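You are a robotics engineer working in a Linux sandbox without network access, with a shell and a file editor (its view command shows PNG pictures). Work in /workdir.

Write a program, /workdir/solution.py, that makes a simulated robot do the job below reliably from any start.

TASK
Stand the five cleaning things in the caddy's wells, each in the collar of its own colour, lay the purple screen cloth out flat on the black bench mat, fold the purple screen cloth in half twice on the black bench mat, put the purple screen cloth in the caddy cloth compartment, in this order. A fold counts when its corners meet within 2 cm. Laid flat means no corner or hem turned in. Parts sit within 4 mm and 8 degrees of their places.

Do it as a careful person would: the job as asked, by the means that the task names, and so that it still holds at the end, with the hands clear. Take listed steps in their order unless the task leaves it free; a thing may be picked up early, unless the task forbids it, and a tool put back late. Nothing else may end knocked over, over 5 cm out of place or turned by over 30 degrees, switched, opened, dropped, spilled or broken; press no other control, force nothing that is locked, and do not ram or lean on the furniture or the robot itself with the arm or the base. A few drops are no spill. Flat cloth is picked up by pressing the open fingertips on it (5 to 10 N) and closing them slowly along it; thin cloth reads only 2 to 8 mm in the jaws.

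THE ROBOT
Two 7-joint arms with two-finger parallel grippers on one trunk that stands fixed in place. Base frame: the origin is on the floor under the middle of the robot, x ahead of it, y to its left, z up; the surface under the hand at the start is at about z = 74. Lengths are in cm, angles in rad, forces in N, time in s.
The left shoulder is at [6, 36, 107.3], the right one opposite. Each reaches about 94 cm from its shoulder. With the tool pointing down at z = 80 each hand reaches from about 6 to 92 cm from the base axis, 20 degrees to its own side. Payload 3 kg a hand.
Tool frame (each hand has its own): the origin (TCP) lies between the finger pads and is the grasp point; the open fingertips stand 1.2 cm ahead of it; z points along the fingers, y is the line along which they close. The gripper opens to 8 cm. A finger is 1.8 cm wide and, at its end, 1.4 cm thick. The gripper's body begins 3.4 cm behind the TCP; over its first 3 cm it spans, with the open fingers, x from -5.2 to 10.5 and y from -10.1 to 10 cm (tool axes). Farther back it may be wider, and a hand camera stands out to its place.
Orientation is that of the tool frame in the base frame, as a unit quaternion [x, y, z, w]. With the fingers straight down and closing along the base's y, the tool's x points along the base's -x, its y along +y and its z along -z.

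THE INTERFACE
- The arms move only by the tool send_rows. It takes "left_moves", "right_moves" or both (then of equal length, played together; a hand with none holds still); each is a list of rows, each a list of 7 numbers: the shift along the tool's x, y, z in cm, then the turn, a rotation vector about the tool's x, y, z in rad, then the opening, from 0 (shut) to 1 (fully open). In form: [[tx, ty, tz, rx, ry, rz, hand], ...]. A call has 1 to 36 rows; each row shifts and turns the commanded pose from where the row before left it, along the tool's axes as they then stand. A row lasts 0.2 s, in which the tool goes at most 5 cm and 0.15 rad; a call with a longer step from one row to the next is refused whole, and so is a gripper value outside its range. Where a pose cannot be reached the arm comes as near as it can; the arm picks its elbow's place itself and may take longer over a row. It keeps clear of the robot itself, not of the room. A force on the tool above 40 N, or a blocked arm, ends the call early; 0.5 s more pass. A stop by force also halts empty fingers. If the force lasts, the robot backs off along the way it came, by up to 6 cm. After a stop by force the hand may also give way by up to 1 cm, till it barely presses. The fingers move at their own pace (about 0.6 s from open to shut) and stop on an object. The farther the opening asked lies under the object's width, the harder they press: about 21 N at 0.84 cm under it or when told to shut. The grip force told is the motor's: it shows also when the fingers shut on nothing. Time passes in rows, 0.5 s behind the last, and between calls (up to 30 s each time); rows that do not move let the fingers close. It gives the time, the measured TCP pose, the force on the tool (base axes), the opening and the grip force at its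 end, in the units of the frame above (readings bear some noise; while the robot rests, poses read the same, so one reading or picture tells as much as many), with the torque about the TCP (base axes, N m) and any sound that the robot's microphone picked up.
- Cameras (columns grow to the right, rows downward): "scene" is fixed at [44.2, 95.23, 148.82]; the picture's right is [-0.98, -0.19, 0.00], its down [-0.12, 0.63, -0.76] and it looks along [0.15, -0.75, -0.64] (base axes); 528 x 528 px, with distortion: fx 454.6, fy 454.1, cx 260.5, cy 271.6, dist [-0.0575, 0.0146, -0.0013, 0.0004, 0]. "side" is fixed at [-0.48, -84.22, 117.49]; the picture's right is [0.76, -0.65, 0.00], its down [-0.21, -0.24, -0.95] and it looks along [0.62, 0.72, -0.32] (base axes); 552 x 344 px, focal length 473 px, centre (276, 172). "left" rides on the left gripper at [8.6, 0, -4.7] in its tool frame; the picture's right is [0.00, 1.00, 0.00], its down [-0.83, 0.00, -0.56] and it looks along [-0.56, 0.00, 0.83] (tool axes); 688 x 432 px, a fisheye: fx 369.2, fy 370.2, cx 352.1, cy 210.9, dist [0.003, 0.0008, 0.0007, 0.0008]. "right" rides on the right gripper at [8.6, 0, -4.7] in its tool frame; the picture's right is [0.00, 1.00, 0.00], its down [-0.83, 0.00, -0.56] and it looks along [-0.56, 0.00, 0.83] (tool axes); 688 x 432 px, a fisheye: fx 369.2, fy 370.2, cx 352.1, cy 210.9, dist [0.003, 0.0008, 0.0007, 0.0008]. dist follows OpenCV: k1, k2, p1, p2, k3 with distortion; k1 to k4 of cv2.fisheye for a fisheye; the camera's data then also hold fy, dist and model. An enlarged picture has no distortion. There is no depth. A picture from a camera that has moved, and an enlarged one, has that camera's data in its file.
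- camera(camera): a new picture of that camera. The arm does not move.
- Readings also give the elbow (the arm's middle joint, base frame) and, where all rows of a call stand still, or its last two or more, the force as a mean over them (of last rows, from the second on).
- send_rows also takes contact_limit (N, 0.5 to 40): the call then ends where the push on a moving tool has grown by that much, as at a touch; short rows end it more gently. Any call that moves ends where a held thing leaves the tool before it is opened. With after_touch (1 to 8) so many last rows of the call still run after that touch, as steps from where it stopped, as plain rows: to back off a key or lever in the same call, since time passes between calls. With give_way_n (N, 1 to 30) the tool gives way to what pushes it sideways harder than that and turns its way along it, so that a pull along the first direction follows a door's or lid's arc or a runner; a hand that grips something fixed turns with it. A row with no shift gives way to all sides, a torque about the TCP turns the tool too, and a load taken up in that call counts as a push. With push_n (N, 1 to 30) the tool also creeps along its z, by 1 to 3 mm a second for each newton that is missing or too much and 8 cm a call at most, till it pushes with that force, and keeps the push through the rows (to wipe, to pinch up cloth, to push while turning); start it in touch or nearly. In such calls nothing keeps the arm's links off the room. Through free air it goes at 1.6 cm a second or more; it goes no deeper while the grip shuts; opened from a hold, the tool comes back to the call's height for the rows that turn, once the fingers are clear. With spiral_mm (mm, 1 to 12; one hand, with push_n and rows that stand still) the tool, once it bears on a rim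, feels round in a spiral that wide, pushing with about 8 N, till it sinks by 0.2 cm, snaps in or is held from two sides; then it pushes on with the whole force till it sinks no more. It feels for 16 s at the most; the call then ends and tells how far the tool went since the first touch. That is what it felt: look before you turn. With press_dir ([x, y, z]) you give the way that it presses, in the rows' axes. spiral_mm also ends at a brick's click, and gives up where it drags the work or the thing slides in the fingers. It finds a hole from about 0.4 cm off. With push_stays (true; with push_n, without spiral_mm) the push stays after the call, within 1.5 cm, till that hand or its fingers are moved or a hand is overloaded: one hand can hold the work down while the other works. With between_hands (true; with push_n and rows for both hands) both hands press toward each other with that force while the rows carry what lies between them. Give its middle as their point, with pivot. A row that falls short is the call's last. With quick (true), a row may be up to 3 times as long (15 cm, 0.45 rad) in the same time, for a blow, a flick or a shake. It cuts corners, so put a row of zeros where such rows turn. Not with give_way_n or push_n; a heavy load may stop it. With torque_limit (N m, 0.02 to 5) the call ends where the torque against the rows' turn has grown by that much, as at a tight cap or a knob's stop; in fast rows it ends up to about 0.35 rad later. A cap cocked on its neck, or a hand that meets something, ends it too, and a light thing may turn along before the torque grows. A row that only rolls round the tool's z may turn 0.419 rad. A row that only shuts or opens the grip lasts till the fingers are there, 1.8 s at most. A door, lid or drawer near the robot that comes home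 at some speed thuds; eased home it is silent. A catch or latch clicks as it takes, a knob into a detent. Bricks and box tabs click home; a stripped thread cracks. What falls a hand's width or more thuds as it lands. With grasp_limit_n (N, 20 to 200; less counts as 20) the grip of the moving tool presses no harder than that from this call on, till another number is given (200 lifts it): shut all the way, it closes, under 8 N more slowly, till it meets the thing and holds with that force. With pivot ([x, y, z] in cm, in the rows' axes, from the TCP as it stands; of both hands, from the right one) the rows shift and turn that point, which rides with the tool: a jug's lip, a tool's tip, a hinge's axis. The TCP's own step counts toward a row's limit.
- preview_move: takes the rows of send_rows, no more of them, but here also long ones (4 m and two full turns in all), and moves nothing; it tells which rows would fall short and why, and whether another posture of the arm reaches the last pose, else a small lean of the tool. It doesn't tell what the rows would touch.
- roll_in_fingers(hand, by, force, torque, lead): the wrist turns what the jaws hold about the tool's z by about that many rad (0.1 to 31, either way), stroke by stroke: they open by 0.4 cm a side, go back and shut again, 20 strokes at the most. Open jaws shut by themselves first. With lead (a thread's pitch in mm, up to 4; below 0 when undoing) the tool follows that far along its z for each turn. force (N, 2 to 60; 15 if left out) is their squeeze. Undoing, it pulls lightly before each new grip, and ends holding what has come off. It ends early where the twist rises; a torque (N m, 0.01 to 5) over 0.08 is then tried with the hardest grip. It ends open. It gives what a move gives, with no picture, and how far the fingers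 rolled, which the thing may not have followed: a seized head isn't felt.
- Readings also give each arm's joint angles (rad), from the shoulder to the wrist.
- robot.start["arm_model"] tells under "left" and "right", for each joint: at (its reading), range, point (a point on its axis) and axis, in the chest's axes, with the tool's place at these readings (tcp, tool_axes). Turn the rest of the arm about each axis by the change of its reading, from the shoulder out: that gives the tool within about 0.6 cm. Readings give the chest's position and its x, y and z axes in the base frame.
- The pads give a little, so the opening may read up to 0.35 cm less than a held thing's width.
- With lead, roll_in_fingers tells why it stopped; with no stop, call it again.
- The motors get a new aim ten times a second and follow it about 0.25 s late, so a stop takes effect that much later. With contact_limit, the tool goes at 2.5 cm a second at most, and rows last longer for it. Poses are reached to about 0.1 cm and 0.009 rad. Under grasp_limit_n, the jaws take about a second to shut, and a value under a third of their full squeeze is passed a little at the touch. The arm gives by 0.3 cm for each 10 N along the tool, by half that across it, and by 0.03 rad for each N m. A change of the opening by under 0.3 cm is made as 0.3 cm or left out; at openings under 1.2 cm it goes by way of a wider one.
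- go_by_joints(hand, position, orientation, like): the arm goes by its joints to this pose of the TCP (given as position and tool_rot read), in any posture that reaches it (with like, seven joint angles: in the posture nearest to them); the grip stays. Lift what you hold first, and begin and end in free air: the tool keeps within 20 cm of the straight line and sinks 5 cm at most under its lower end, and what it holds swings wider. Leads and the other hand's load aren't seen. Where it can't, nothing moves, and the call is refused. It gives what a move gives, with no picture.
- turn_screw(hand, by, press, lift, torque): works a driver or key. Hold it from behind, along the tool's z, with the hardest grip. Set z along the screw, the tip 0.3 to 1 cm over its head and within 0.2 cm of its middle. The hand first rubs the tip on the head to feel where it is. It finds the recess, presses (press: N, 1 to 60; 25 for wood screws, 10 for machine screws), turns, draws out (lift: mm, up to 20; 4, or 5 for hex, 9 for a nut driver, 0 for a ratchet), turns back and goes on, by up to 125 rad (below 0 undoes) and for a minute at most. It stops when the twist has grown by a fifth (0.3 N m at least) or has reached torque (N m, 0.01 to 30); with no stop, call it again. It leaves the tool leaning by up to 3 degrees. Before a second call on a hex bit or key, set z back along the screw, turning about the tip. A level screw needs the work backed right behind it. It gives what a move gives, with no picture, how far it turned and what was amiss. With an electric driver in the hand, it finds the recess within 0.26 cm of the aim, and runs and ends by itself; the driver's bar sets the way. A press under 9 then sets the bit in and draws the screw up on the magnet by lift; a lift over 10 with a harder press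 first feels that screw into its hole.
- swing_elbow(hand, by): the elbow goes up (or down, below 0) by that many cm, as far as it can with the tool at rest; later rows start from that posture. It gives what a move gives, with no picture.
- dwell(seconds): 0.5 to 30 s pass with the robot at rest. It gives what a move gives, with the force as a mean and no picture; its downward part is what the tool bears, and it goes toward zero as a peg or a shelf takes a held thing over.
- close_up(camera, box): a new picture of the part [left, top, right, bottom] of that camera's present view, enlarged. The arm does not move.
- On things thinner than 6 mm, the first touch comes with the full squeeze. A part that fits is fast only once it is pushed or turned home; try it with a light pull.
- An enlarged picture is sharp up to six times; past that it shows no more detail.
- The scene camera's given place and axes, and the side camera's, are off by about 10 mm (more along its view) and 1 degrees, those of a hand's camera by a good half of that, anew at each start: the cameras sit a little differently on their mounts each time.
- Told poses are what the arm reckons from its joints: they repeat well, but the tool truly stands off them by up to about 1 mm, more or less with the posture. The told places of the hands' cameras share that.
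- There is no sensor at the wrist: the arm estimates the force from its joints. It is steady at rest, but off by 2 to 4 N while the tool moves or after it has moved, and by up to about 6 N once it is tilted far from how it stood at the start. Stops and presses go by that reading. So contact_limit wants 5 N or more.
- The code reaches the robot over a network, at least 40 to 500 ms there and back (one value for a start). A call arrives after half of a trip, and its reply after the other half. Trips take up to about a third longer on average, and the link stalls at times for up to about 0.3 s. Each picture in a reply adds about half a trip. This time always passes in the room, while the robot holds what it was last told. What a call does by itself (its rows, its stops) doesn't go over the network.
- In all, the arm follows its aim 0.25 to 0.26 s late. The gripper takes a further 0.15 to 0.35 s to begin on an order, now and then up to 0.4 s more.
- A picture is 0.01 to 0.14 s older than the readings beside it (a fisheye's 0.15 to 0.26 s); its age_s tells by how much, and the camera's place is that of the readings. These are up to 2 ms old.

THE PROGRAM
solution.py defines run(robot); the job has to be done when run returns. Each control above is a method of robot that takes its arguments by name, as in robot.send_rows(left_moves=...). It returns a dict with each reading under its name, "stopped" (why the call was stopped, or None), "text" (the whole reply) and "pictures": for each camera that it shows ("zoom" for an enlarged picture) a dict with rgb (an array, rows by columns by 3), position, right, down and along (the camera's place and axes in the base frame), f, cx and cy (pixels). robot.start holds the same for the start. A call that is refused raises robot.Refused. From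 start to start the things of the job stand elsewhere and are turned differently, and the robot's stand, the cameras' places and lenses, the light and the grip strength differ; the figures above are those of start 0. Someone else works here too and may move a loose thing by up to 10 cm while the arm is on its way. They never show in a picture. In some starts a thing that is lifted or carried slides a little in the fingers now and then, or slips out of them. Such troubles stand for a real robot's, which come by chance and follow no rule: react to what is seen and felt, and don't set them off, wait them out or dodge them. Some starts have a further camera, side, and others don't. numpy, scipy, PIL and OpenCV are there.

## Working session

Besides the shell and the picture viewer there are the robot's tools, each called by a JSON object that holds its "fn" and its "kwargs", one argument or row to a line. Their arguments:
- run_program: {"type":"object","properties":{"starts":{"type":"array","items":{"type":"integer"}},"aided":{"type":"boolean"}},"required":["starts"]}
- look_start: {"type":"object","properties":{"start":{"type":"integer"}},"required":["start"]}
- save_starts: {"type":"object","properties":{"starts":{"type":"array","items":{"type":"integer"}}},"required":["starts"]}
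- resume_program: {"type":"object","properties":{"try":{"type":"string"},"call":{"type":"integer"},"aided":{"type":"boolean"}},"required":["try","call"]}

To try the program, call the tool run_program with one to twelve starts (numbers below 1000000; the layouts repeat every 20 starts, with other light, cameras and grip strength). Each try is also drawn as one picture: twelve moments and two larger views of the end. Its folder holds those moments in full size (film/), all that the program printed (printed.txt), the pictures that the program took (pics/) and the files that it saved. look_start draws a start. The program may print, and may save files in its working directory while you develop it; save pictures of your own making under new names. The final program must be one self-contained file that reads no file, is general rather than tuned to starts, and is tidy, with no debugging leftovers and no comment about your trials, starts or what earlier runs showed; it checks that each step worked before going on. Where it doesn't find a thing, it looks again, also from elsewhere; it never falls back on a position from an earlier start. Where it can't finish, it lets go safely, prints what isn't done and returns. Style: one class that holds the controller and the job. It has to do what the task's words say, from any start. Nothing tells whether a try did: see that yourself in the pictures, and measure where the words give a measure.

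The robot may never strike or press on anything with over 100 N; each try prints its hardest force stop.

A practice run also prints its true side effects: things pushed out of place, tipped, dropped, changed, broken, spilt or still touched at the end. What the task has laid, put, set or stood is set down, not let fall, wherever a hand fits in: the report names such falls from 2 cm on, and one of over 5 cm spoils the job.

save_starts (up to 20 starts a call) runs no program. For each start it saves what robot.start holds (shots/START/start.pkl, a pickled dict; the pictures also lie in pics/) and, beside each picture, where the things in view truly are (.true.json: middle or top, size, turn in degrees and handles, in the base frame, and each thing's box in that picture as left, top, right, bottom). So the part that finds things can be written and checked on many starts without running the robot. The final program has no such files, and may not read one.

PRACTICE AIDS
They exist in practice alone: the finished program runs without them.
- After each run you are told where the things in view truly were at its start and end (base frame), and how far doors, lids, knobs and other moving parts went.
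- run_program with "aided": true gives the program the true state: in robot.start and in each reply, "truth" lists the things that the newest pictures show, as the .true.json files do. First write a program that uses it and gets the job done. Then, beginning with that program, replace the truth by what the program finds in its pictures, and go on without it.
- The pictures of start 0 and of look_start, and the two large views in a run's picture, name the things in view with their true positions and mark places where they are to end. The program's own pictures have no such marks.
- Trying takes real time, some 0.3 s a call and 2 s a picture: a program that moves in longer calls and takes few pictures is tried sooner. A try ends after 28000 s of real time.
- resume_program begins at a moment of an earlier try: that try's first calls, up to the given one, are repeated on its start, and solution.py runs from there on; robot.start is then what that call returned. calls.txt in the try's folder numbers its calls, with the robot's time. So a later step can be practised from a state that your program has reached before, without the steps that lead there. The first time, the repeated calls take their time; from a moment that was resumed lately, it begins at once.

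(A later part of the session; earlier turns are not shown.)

View /workdir/v/a.png

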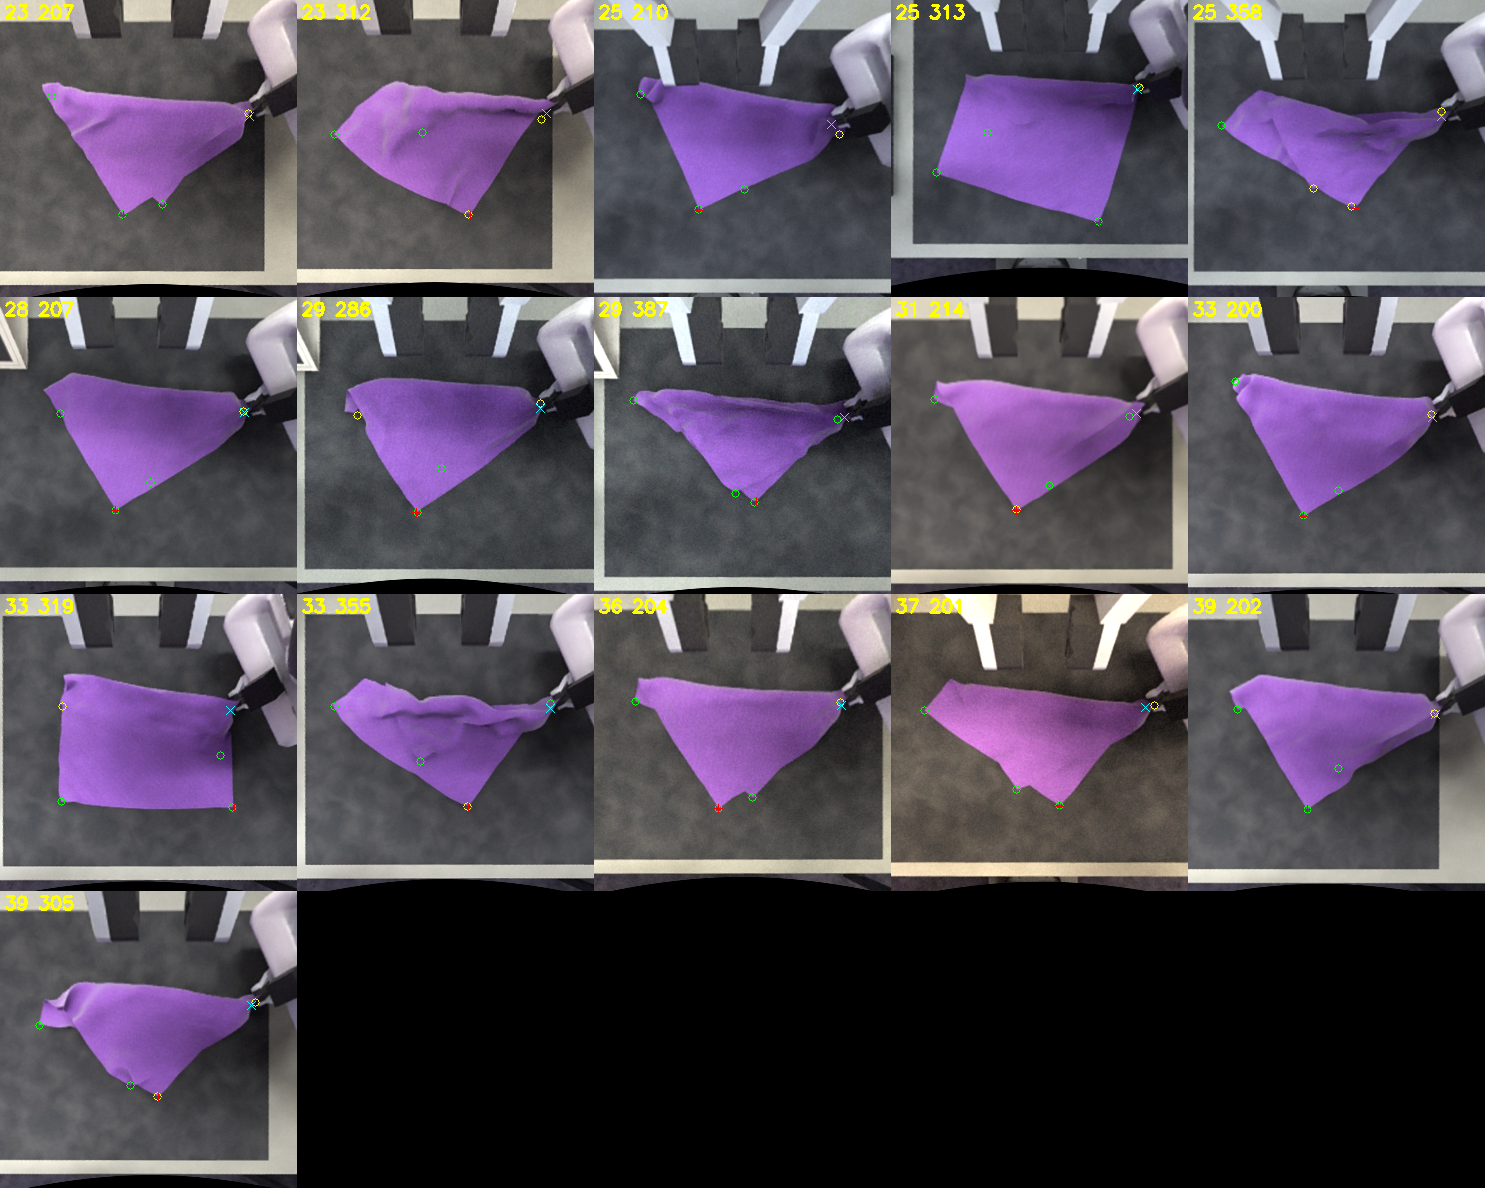

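```bash
cd /workdir; python3 tv2.py 51 'DRAW_BACK|SMOOTH>>BOX' - 24 6 21; grep -h -A1 "DRAW_BACK\|SMOOTH" runs/051_start{25,29,31,36}/log.txt | grep BOX | cut -c1-190; sed -n '/TAKE_HEM/,+3p' runs/051_start33/log.txt | cut -c1-200; grep -B2 "would have met\|did not reach" runs/051_*/log.txt | cut -c10-220
```

```text
[240 t484] BOX 1 at [55.3, -5.8] size [32.3, 32.1] fill 0.96 gaps [0.3, 0.6, 0.5, 0.3] | open 1.0 top 74.7 d [30.8, 31.0, 31.0, 31.5, 43.9, 44.0] z 74.7
[386 t848] BOX 0 at [55.6, -3.4] size [32.7, 28.5] fill 0.93 gaps [0.6, 0.1, 0.4, 0.2] | open 0.86 top 75.5 d [22.2, 24.6, 31.1, 31.1, 36.9, 40.9] z 75.1
[422 t941] BOX 1 at [54.8, -4.1] size [32.4, 32.1] fill 0.98 gaps [0.5, 0.5, 0.6, 0.5] | open 1.0 top 74.7 d [31.0, 31.2, 31.3, 31.3, 44.1, 44.3] z 74.6
[314 t698] BOX 1 at [50.1, -4.5] size [32.3, 31.7] fill 0.93 gaps [0.3, 0.5, 0.0, 0.6] | open 0.95 top 76.1 d [27.5, 29.9, 31.1, 31.5, 41.1, 43.6] z 74.1
[416 t970] BOX 1 at [50.5, -7.2] size [32.8, 31.6] fill 0.95 gaps [0.8, 0.4, 0.1, 0.7] | open 0.96 top 75.1 d [30.3, 30.7, 30.8, 30.9, 42.2, 44.5] z 75.1
[424 t992] BOX 1 at [50.5, -7.2] size [32.7, 31.6] fill 0.95 gaps [0.7, 0.4, 0.1, 0.6] | open 0.96 top 74.8 d [30.5, 30.7, 30.8, 31.2, 42.6, 44.5] z 74.8
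[244 t462] BOX 1 at [60.2, -3.6] size [32.4, 31.7] fill 0.97 gaps [0.3, 0.5, 0.6, 0.2] | open 0.99 top 74.9 d [30.8, 30.8, 31.1, 31.4, 43.5, 44.3] z 74.8
[232 t522] BOX 1 at [59.8, -2.6] size [32.3, 32.1] fill 0.97 gaps [0.4, 0.9, 0.5, 0.1] | open 1.0 top 74.8 d [30.9, 31.1, 31.3, 31.7, 43.8, 44.6] z 74.8
[237 t537] BOX 1 at [59.8, -2.7] size [32.2, 32.2] fill 0.97 gaps [0.3, 0.8, 0.6, 0.1] | open 1.0 top 74.8 d [30.9, 31.1, 31.3, 31.7, 43.8, 44.6] z 74.8
[273 t637] BOX 1 at [60.1, -2.8] size [32.3, 32.3] fill 0.97 gaps [0.7, 0.7, 0.5, 0.2] | open 1.0 top 75.0 d [30.7, 31.2, 31.4, 31.4, 43.8, 44.3] z 75.0
[398 t880] TAKE_HEM done
[399 t882] NOTE ['right hand out of reach, approached as far as the arm can: row 6 (row 6: the arm would meet the other arm; short by 1.8 cm and 0.07 rad)']
[399 t882] TROUBLE the cloth was lost on the way
[408 t900] BOX 0 at [58.8, -6.3] size [32.5, 13.9] fill 0.79 gaps [1.3, 0.8, 2.4, 0.4] | open 0.36 top 80.1 d [5.1, 6.7, 21.7, 24.9, 26.8, 29.8] z 74.5
start25/log.txt-[317 t674] NOTE ['left hand out of reach, approached as far as the arm can: row 1 (row 1: the arm would meet the other arm; short by 1.9 cm and 0.035 rad)']
start25/log.txt-[318 t675] NOTE ['left hand out of reach, approached as far as the arm can: row 1 (row 1: the arm would meet the other arm; short by 3.8 cm and 0.07 rad)']
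start25/log.txt:[318 t675] TROUBLE a hand did not reach the cloth

start29/log.txt-[190 t377]   trailing [45.4, -24.2] 90 3.5 dist 22.8 err 0.6
start29/log.txt-[191 t379] NOTE ['left hand out of reach, approached as far as the arm can: row 5 (row 5: the arm would meet the other arm; short by 2.0 cm and 0.052 rad)']
start29/log.txt:[192 t379] TROUBLE the hands would have met

start29/log.txt-[346 t789] NOTE ['left hand out of reach, approached as far as the arm can: row 2 (row 2: the arm would meet the other arm; short by 1.8 cm and 0.0 rad)']
start29/log.txt-[347 t790] NOTE ['left hand out of reach, approached as far as the arm can: row 1 (row 1: the arm would meet the other arm; short by 3.8 cm and 0.0 rad)']
start29/log.txt:[347 t790] TROUBLE a hand did not reach the cloth

start31/log.txt-[294 t589]   trailing [50.8, -19.8] 86 1.6 dist 25.2 err 9.2
start31/log.txt-[301 t602] HOLD_ACROSS done
start31/log.txt:[301 t602] TROUBLE the hands would have met
```

View /workdir/v/a.png

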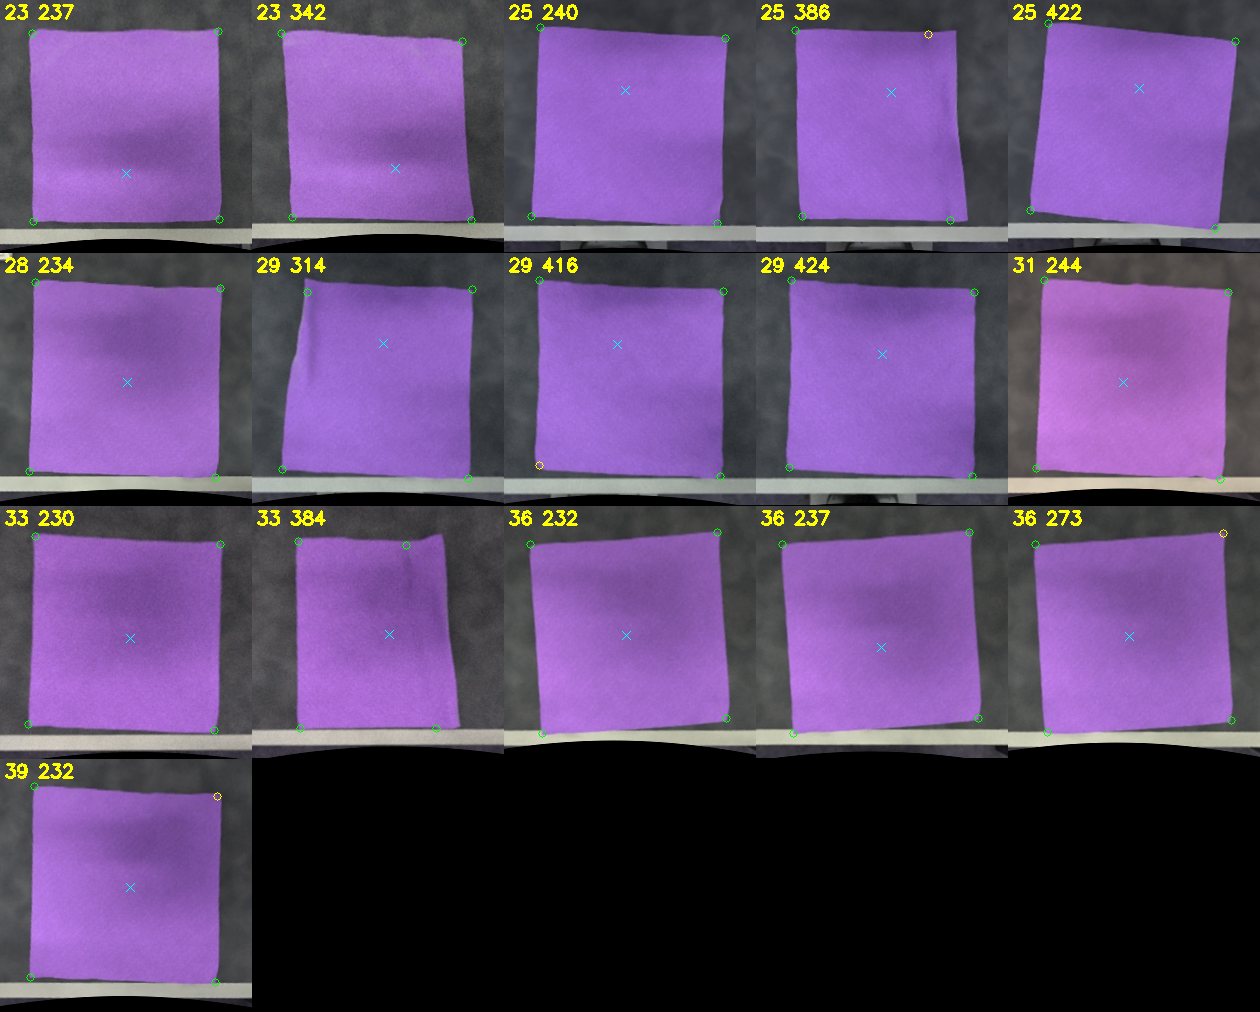

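```bash
cd /workdir && wc -l src/*.py && cat src/00_head.py src/10_geom.py
```

```text
   80 src/00_head.py
   45 src/10_geom.py
  145 src/20_motion.py
  173 src/30_camera.py
  181 src/40_things.py
  275 src/50_stock.py
  103 src/60_clothsee.py
  258 src/70_cloth.py
  137 src/80_fold.py
   15 src/90_run.py
 1412 total
"""Stock the screen-care caddy: five things into their wells, then spread, fold and stow the cloth."""
import re
from types import SimpleNamespace

import cv2
import numpy as np
from scipy import ndimage
from scipy.optimize import least_squares
from scipy.spatial.distance import cdist
from scipy.spatial.transform import Rotation

HANDS = ("left", "right")
SIDE = {"left": 1.0, "right": -1.0}
UP = np.array([0.0, 0.0, 1.0])
BENCH = 74.0                      # height of the bench top
TIP = 1.2                         # fingertips ahead of the TCP
MAT = np.array([45.5, 58.0])      # depth and width of the bench mat
FRONT = 25.5                      # from the mat's middle to the bench's front edge
WALL = 31.5                       # from the mat's middle to the wall behind the bench
EDGES = ((0, -1), (0, 1), (1, -1), (1, 1))

COLLAR_TOP = 77.1
WELL_FLOOR = 74.5
WELL_ROW = 9.85                   # from the caddy's middle to its row of wells
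CADDY = np.array([25.6, 20.0])
COMPARTMENT = -2.6                # from the caddy's middle to that of its cloth compartment

# The five things, in the order in which the hand still fits in between them. hue and spread are
# in degrees; shape lists (height, radius) from the foot up and is coloured up to `painted`; grip
# is the height at which the thing is held and width its width there; well is the place of its
# well along the row and collar the radius of its collar.
THINGS = {
    "green polish jar": SimpleNamespace(
        hue=142, spread=45, pale=0.2, shape=[(0, 1.88), (4.3, 1.88), (5.8, 1.9)],
        heel=0.2, label=(1.6, 3.9), painted=4.4, grip=5.0, width=3.8, well=-0.17, collar=2.06),
    "yellow swab tube": SimpleNamespace(
        hue=43, spread=11, pale=0.42, shape=[(0, 1.13), (6.9, 1.13), (8.0, 1.15)],
        heel=0.17, label=(3.5, 5.7), painted=6.8, grip=7.6, width=2.3, well=-4.23, collar=1.36),
    "red screen brush": SimpleNamespace(
        hue=1, spread=10, pale=0.42, shape=[(0, 0.92), (5.3, 0.92), (5.6, 0.82), (6.6, 0.82), (8.0, 1.05), (9.0, 0.5)],
        heel=0.17, label=(0, 0), painted=5.68, grip=7.7, width=2.1, well=3.61, collar=1.16),
    "orange dust blower": SimpleNamespace(
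        hue=19, spread=8, pale=0.45,
        shape=[(0, 1.32), (3.5, 1.32), (4.6, 1.69), (6.2, 1.69), (7.7, 0.6), (7.75, 0.48), (10.4, 0.22)],
        heel=0.17, label=(0, 0), painted=7.7, grip=9.2, width=0.9, well=-7.76, collar=1.6),
    "blue screen spray": SimpleNamespace(
        hue=221, spread=11, pale=0.45,
        shape=[(0, 1.58), (7.5, 1.58), (8.5, 0.97), (9.7, 0.95), (9.75, 0.63), (11.0, 0.63)],
        heel=0.17, label=(3.2, 5.5), painted=8.47, grip=9.8, width=1.9, well=7.39, collar=1.8),
}
CLOTH = 31.4                      # side of the square cloth
CELL = 0.2                        # of the maps of the cloth
PURPLE = SimpleNamespace(hue=279, spread=28, pale=0.2)

# Points inside a gripper's body, its camera and its wrist, in the tool's axes.
HAND_BODY = np.array([[x, y, z] for x in (-2, 2) for y in np.linspace(-8.5, 8.5, 6) for z in (-5, -9)]
                     + [[8.6, 0, -5], [6, 0, -9], [-5, 0, -12], [2, 0, -14], [-2, 0, -19], [2, 0, -19]], float)

Unfinished = RuntimeError           # raised where a step cannot be completed


class Job:
    """The arm controller, the vision and the steps of the job."""

    def __init__(self, robot):
        self.robot = robot
        self.state = dict(robot.start)
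        self.shoulder = {h: np.add(self.state["chest position"], self.state["arm_model"][h]["point"][0]) for h in HANDS}
        self.opening = {h: min(1.0, self.state[h + "_grip_width"] / 8) for h in HANDS}
        self.drift = {h: 0.0 for h in HANDS}
        self.mount = {h: np.zeros(6) for h in HANDS}
        self.balance = {h: np.ones(3) for h in HANDS}
        self.mat = None
        self.caddy = None
        self.seen = {}
        self.last_place = {}
        self.stocked = []
        self.cloth_place = None
        self.heap = np.zeros((0, 3))

    # ------------------------------------------------------------------ geometry

    @staticmethod
    def check(condition, trouble):
        if not condition:
            raise Unfinished(trouble)

    @staticmethod
    def unit(v):
        v = np.asarray(v, float)
        return v / np.maximum(np.linalg.norm(v, axis=-1, keepdims=True), 1e-9)

    @staticmethod
    def heading(degrees):
        return np.array([np.cos(np.radians(degrees)), np.sin(np.radians(degrees))])

    @staticmethod
    def bearing(v):
        return float(np.degrees(np.arctan2(v[1], v[0])))

    @staticmethod
    def wrap(degrees, period=360.0):
        return (degrees + period / 2) % period - period / 2

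    @staticmethod
    def tool(yaw=0.0, pitch=0.0, roll=0.0):
        """Tool axes for a stance. At zero the fingers point down and close along y, with the camera
        on the robot's side; pitch leans the fingers away from the camera, roll leans them along y."""
        turn = Rotation.from_euler("ZYX", [yaw, -pitch, roll], degrees=True).as_matrix()
        return turn @ np.diag([-1.0, 1.0, -1.0])

    @classmethod
    def placed(cls, frame, x, y):
        """Base coordinates of a point given in a level frame (x, y, turn in degrees)."""
        along = cls.heading(frame[2])
        return np.asarray(frame[:2]) + np.multiply.outer(x, along) + np.multiply.outer(y, [-along[1], along[0]])

    def on_mat(self, x, y):
        return self.placed(self.mat, x, y)

    @staticmethod
    def at_height(points, height):
        points = np.asarray(points, float)[..., :2]
        return np.concatenate([points, np.full_like(points[..., :1], height)], -1)
```

```bash
cd /workdir && cat src/20_motion.py src/30_camera.py
```

```text
    # ------------------------------------------------------------------ arms

    def call(self, name, **arguments):
        reply = getattr(self.robot, name)(**arguments)
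        self.state.update(reply)
        return reply

    def position(self, hand):
        return np.array(self.state[hand + "_position"], float)

    def orientation(self, hand):
        return Rotation.from_quat(self.state[hand + "_tool_rot"]).as_matrix()

    def width(self, hand):
        return float(self.state[hand + "_grip_width"])

    def force(self, hand):
        return np.array(self.state[hand + "_wrist_force"], float)

    def azimuth(self, hand, position):
        return self.bearing(np.asarray(position)[:2] - self.shoulder[hand][:2])

    def stance(self, hand):
        """The tool's (yaw, pitch, roll), with the yaw counted as far as the wrist is wound."""
        axes = self.orientation(hand) @ np.diag([-1.0, 1.0, -1.0])
        yaw, pitch, roll = Rotation.from_matrix(axes).as_euler("ZYX", degrees=True)
        wound = self.azimuth(hand, self.position(hand)) + SIDE[hand] * np.degrees(self.state[hand + "_joint angles"][6])
        return np.array([wound + self.wrap(yaw - wound), -pitch, roll])

    def reaches(self, hand, position, stance, margin=0.0):
        """Whether the arm is long enough for this pose and its wrist turns that far."""
        along = self.tool(*stance)[:, 2]
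        flange = np.asarray(position) - 20.7 * along - self.shoulder[hand]
        ahead = flange @ along
        stretch = np.hypot(ahead, np.linalg.norm(flange - ahead * along) - 8.8)
        wound = SIDE[hand] * (stance[0] - self.azimuth(hand, position))
        return 23.3 < stretch < 70.6 - margin and -195 < wound < 105

    def track(self, step, turn, paths):
        """Each hand's (position, stance, opening) row by row along waypoints of that form, from where it is.
        None, or an item left out, keeps the former value."""
        tracks = {h: [(self.position(h), self.stance(h), self.opening[h])] for h in HANDS}
        for k in range(max(len(path) for path in paths.values())):
            now, goal, count = {h: tracks[h][-1] for h in HANDS}, {}, 1
            for h in HANDS:
                path = paths.get(h, [(None,)])
                position, stance, opening = (*path[min(k, len(path) - 1)], None, None)[:3]
                goal[h] = (now[h][0] if position is None else np.array(position, float),
                           now[h][1] if stance is None else np.array([*stance, 0.0, 0.0][:3]),
                           now[h][2] if opening is None else float(np.clip(opening, 0, 1)))
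                swing = np.abs(goal[h][1] - now[h][1])
                needed = max(np.linalg.norm(goal[h][0] - now[h][0]) / step, np.hypot(swing[1], swing[0] + swing[2]) / turn)
                count = max(count, int(np.ceil(needed - 1e-6)))
            for h in HANDS:
                positions, stances = (np.linspace(now[h][i], goal[h][i], count + 1)[1:] for i in (0, 1))
                tracks[h] += [(position, stance, goal[h][2]) for position, stance in zip(positions, stances)]
        return tracks

    def move(self, step=3.8, turn=7.0, rest=0, options=None, **paths):
        """Lead one or both hands through waypoints; returns why the arm stopped early, or None."""
        tracks = {h: [(position, self.tool(*stance), opening) for position, stance, opening in track + track[-1:] * rest]
                  for h, track in self.track(step, turn, paths).items()}
        gaps = [cdist(*(position + HAND_BODY @ axes.T for position, axes, _ in poses)).min() for poses in zip(*tracks.values())]
        self.check(min(gaps) > min(6.0, gaps[0] - 0.3), "the hands would have met")
        done, misses = 0, 0
        while done < len(gaps) - 1:
            rows = {h: self.rows(h, tracks[h][done + 1:done + 37]) for h in paths}
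            if misses > 4 or any(np.linalg.norm(r[0][:3]) > 4.95 or np.linalg.norm(r[0][3:6]) > 0.149 for r in rows.values()):
                return "out of reach"
            if self.send(rows, **(options or {})):
                return self.state["stopped"]
            short = re.search(r"out of reach.*?row (\d+)", self.state["text"])
            done, misses = done + (int(short[1]) if short else 36), misses + bool(short)
        for hand in [] if options else paths:
            self.raise_elbow(hand)
        return None

    def rows(self, hand, poses):
        """The rows that take a hand from where it is through poses (position, axes, opening)."""
        starts = [(self.position(hand), self.orientation(hand)), *poses]
        return [[*((position - start[0]) @ start[1]).tolist(), *Rotation.from_matrix(start[1].T @ axes).as_rotvec().tolist(), opening]
                for start, (position, axes, opening) in zip(starts, poses)]

    def send(self, rows, **options):
        """Play rows for one or both hands; returns why they were stopped, or None."""
        self.opening.update({h: r[-1][6] for h, r in rows.items()})
        return self.call("send_rows", **{h + "_moves": r for h, r in rows.items()}, **options)["stopped"]

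    def go(self, hand, position, stance=None, opening=None, **how):
        return self.move(**{hand: [(position, stance, opening)]}, **how)

    def arrived(self, hand, position, stance, within):
        off = Rotation.from_matrix(self.orientation(hand).T @ self.tool(*stance)).magnitude()
        return np.linalg.norm(self.position(hand) - position) < within and off < 0.005 + within / 10

    def settle(self, hand, position, stance):
        """Close the last millimetres to a pose; returns whether the arm got there."""
        for _ in range(3):
            if not self.arrived(hand, position, stance, 0.07):
                self.go(hand, position, stance, step=1.0)
        return self.arrived(hand, position, stance, 0.2)

    def travel(self, hand, position, stance, opening=None, level=92.0):
        """Go to a pose by a way that stays above everything on the bench."""
        here = self.position(hand)
        level = max(min(here[2], position[2]), min(level, max(here[2], position[2])), 89.0)
        path = [(self.at_height(here, level),)] if here[2] < level - 0.5 else []
        path += [(self.at_height(position, max(level, position[2])), stance, opening)]
        path += [(position,)] if position[2] < level - 1e-6 else []
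        return self.move(rest=1, **{hand: path})

    def repose(self, name, **arguments):
        """Ask for a change of posture, which the robot may refuse; returns whether it was made."""
        try:
            return not self.call(name, **arguments)["stopped"]
        except self.robot.Refused:
            return False

    def raise_elbow(self, hand):
        """Swing the elbow back up where it has drifted aside."""
        drift = abs(self.state[hand + "_joint angles"][2])
        if drift > max(0.5, self.drift[hand] + 0.25) and self.position(hand)[2] > 77.0:
            self.repose("swing_elbow", hand=hand, by=10.0)
            self.drift[hand] = abs(self.state[hand + "_joint angles"][2])
        self.drift[hand] = min(self.drift[hand], drift)

    def twist(self, hand):
        """How far the upper arm or the forearm is rolled out of the arm's plain posture."""
        angles = np.abs(self.state[hand + "_joint angles"])
        return max(angles[2], 0.7 * angles[4])

    def park(self, hand, opening=1.0):
        """Take a hand up and aside, and give its arm the plain posture."""
        place = np.array([max(self.mat[0] - 22, 42), SIDE[hand] * 40, 104.0])
        if np.linalg.norm(self.position(hand) - place) > 2:
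            self.travel(hand, place, (0, 0), opening)
        if self.twist(hand) > 0.35:
            self.repose("go_by_joints", hand=hand, position=place.tolist(), orientation=[0.0, 1.0, 0.0, 0.0],
                        like=[0.0, -0.35, 0.0, 2.5, 0.0, 1.0, 0.0])

    def use(self, hand):
        """Get an empty hand ready for work, with the other one out of its way."""
        self.park(HANDS[hand == "left"])
        if self.twist(hand) > 1.1:
            self.park(hand)
    # ------------------------------------------------------------------ cameras

    def view(self, camera, picture):
        axes = Rotation.from_matrix(np.array([picture["right"], picture["down"], picture["along"]]).T).as_matrix()
        return SimpleNamespace(
            camera=camera, rgb=np.asarray(picture["rgb"]), origin=np.array(picture["position"], float), axes=axes,
            focal=np.array([picture["f"], picture.get("fy", picture["f"])], float),
            centre=np.array([picture["cx"], picture["cy"]], float),
            gap=self.state.get(camera + "_grip_width"), model=picture.get("model"), dist=np.array(picture.get("dist", [0.0] * 5), float))

    def look(self, camera):
        return self.view(camera, self.call("camera", camera=camera)["pictures"][camera])

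    def camera_pose(self, view, mount=None):
        """Place and axes of a view's camera, with the error of its mount taken out."""
        mount = self.mount.get(view.camera, np.zeros(6)) if mount is None else mount
        return view.origin + view.axes @ mount[:3], view.axes @ Rotation.from_rotvec(mount[3:]).as_matrix()

    def project(self, view, points, mount=None):
        origin, axes = self.camera_pose(view, mount)
        local = (np.asarray(points, float) - origin) @ axes
        off_axis = np.maximum(np.hypot(local[..., 0], local[..., 1]), 1e-9)
        if view.model == "fisheye":
            angle = np.arctan2(off_axis, local[..., 2])
            radius = angle * np.polyval([*view.dist[3::-1], 1.0], angle ** 2)
        else:
            radius = np.minimum(off_axis / np.maximum(local[..., 2], 1e-3), 3.0)
            radius = radius * np.polyval([view.dist[1], view.dist[0], 1.0], radius ** 2)
        return local[..., :2] * (radius / off_axis)[..., None] * view.focal + view.centre

    def rays(self, view, pixels):
        flat = (np.asarray(pixels, float) - view.centre) / view.focal
        radius = np.maximum(np.linalg.norm(flat, axis=-1), 1e-9)
        terms = view.dist[3::-1] if view.model == "fisheye" else view.dist[1::-1]
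        true = radius
        for _ in range(5):
            true = radius / np.polyval([*terms, 1.0], true ** 2)
        angle = true if view.model == "fisheye" else np.arctan(true)
        local = np.concatenate([flat * (np.sin(angle) / radius)[..., None], np.cos(angle)[..., None]], -1)
        return local @ self.camera_pose(view)[1].T

    def on_level(self, view, pixels, height=BENCH):
        """Where the pixels' rays meet a level plane."""
        origin, rays = self.camera_pose(view)[0], self.rays(view, pixels)
        return origin + rays * ((height - origin[2]) / np.minimum(rays[..., 2:], -1e-3))

    @staticmethod
    def in_picture(view, pixels, margin=2):
        size = np.array(view.rgb.shape[1::-1])
        return np.all((pixels >= margin) & (pixels <= size - 1 - margin), axis=-1)

    @staticmethod
    def sample(image, pixels):
        pixels = np.asarray(pixels, float)
        return ndimage.map_coordinates(image, [pixels[..., 1], pixels[..., 0]], order=1, mode="nearest")

    def clear_of_fingers(self, view, pixels):
        """Pixels that lie in the picture and outside the part of it that the fingers may fill."""
        across, down = np.moveaxis((pixels - view.centre) / view.focal, -1, 0)
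        beyond = np.abs(across) - np.arctan(view.gap / 20) + 0.1
        fingers = (down > 0.34 - 0.0175 * view.gap) & (beyond > 0) & (beyond < 0.55)
        return self.in_picture(view, pixels) & ~fingers

    def from_above(self, view, image, low, high, cell, height=BENCH):
        """The image as a map of a level plane (rows along x, columns along y) and the part of it seen."""
        x, y = np.meshgrid(np.arange(low[0], high[0], cell), np.arange(low[1], high[1], cell), indexing="ij")
        pixels = self.project(view, np.stack([x, y, np.full_like(x, height)], -1)).astype(np.float32)
        return cv2.remap(image, pixels, None, cv2.INTER_LINEAR), self.clear_of_fingers(view, pixels)

    @staticmethod
    def grey(view):
        return view.rgb.astype(np.float32).mean(axis=2)

    # ------------------------------------------------------------------ the mat and the cameras' mounts

    def find_mat(self, views):
        """Middle and turn of the dark rectangle with a light border; also how well it matches."""
        low, high, cell = np.array([15.0, -70.0]), np.array([115.0, 70.0]), 0.5
        total = count = 0.0
        for view in views:
            level, seen = self.from_above(view, np.log(self.grey(view) + 10), low, high, cell)
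            total, count = total + level * seen, count + seen
        seen = (count > 0).astype(np.float32)
        level = (total / np.maximum(count, 1)).astype(np.float32)
        best = (-np.inf, None)
        span = np.arange(-76, 77) * cell
        for turn in range(-12, 13, 3):
            along = self.heading(turn)
            local = [np.add.outer(span * along[0], span * along[1]), np.add.outer(-span * along[1], span * along[0])]
            score = 0.0
            for axis, sign in EDGES:
                beyond = sign * local[axis] - MAT[axis] / 2
                beside = np.abs(local[1 - axis]) < MAT[1 - axis] / 2
                means, shares = [], []
                for middle in (1.2, -1.2):
                    band = ((np.abs(beyond - middle) < 1.1) & beside).astype(np.float32)
                    share, light = (cv2.filter2D(m, -1, band / band.sum(), borderType=cv2.BORDER_CONSTANT)
                                    for m in (seen, level))
                    means.append(light / np.maximum(share, 1e-3))
                    shares.append(np.clip(3 * share, 0, 1))
                score = score + np.minimum(*shares) * (np.tanh(1.5 * (means[0] - means[1])) - 0.25)
            cell_index = np.unravel_index(score.argmax(), score.shape)
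            if score[cell_index] > best[0]:
                best = (score[cell_index], np.array([*(low + np.array(cell_index) * cell), turn]))
        return best[1], best[0]

    def mat_edges(self, view, reach):
        """Pixels on the mat's outline, found within reach (cm) of where it is expected, and their edges."""
        grey = cv2.GaussianBlur(self.grey(view), (0, 0), 0.8)
        found, edges = [], []
        for edge, (axis, sign) in enumerate(EDGES):
            local = np.zeros((2, 50, 41))
            local[axis] = sign * (MAT[axis] / 2 + np.linspace(-reach, reach, 41))
            local[1 - axis] = np.linspace(-1, 1, 50)[:, None] * (MAT[1 - axis] / 2 - 2)
            pixels = self.project(view, np.dstack([self.on_mat(*local), np.full((50, 41), BENCH)]))
            for line, profile in zip(pixels, self.sample(grey, pixels)):
                dark, light = profile[:5].mean(), profile[-5:].mean()
                rising = np.flatnonzero(np.diff((profile > (dark + light) / 2).astype(int)))
                if len(rising) == 1 and light > 1.5 * dark and self.clear_of_fingers(view, line).all():
                    k = rising[0]
                    share = ((dark + light) / 2 - profile[k]) / (profile[k + 1] - profile[k])
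                    found.append(line[k] + share * (line[k + 1] - line[k]))
                    edges.append(edge)
        return np.reshape(found, (-1, 2)), np.array(edges, int)

    def fit_mounts(self, views):
        """Fit the mat's place and both cameras' mounts to the mat's outline in all views."""
        prior = np.array([0.5, 0.5, 0.5, 0.012, 0.012, 0.012] * 2)

        def misfit(values):
            self.mat = values[:3]
            self.mount = {"left": values[4:10], "right": values[10:16]}
            along = self.heading(self.mat[2])
            normals = np.array([-along, along, [along[1], -along[0]], [-along[1], along[0]]])
            parts = [values[4:] / prior * 0.3]
            for view, (pixels, edges) in zip(views, outlines):
                points = self.on_level(view, pixels)
                beyond = np.sum((points[:, :2] - self.mat[:2]) * normals[edges], 1) - MAT[edges // 2] / 2 - values[3]
                parts.append(beyond * 300 / np.linalg.norm(points - view.origin, axis=1))
            return np.concatenate(parts)

        values = np.concatenate([self.mat, [0.0], self.mount["left"], self.mount["right"]])
        for reach in (2.5, 1.2, 0.8):
            outlines = [self.mat_edges(view, reach) for view in views]
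            values = least_squares(misfit, values, loss="soft_l1", x_scale=np.r_[1, 1, 1, 1, prior]).x
        errors = misfit(values)[12:]
        return float(np.median(np.abs(errors))) if len(errors) > 100 else np.inf

    def survey(self):
        """Find the mat, then calibrate both hand cameras on its outline from several poses."""
        for x, y, z, pitch in ((52, 20, 108, -15), (46, 22, 118, -8), (58, 26, 116, -15)):
            self.move(rest=1, **{h: [([x, SIDE[h] * y, z], (0, pitch), 1.0)] for h in HANDS})
            views = [self.look(h) for h in HANDS]
            self.mat, match = self.find_mat(views)
            if match > 1.0 and self.fit_mounts(views) < 0.6:
                break
        else:
            raise Unfinished("the bench mat was not found")
        for x, y, z, yaw, pitch in ((-14, 22, 95, 45, -20), (-12, 20, 93, -50, -25), (-14, 23, 92, 0, -45),
                                    (-8, 22, 97, -10, 10)):
            self.move(rest=1, **{h: [([*self.on_mat(x, SIDE[h] * y), z], (SIDE[h] * yaw, pitch))]
                                 for h in HANDS})
            views += [self.look(h) for h in HANDS]
        if self.fit_mounts(views) > 0.6:
            raise Unfinished("the hand cameras could not be calibrated")
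        grid = self.at_height(self.on_mat(*np.meshgrid(np.linspace(-20, 20, 30), np.linspace(-26, 26, 30))), BENCH)
        for view in views[:2]:
            pixels = self.project(view, grid)
            columns, rows = pixels[self.clear_of_fingers(view, pixels)].astype(int).T
            neutral = np.median(view.rgb[rows, columns], axis=0)
            self.balance[view.camera] = neutral.mean() / neutral
        return views
```

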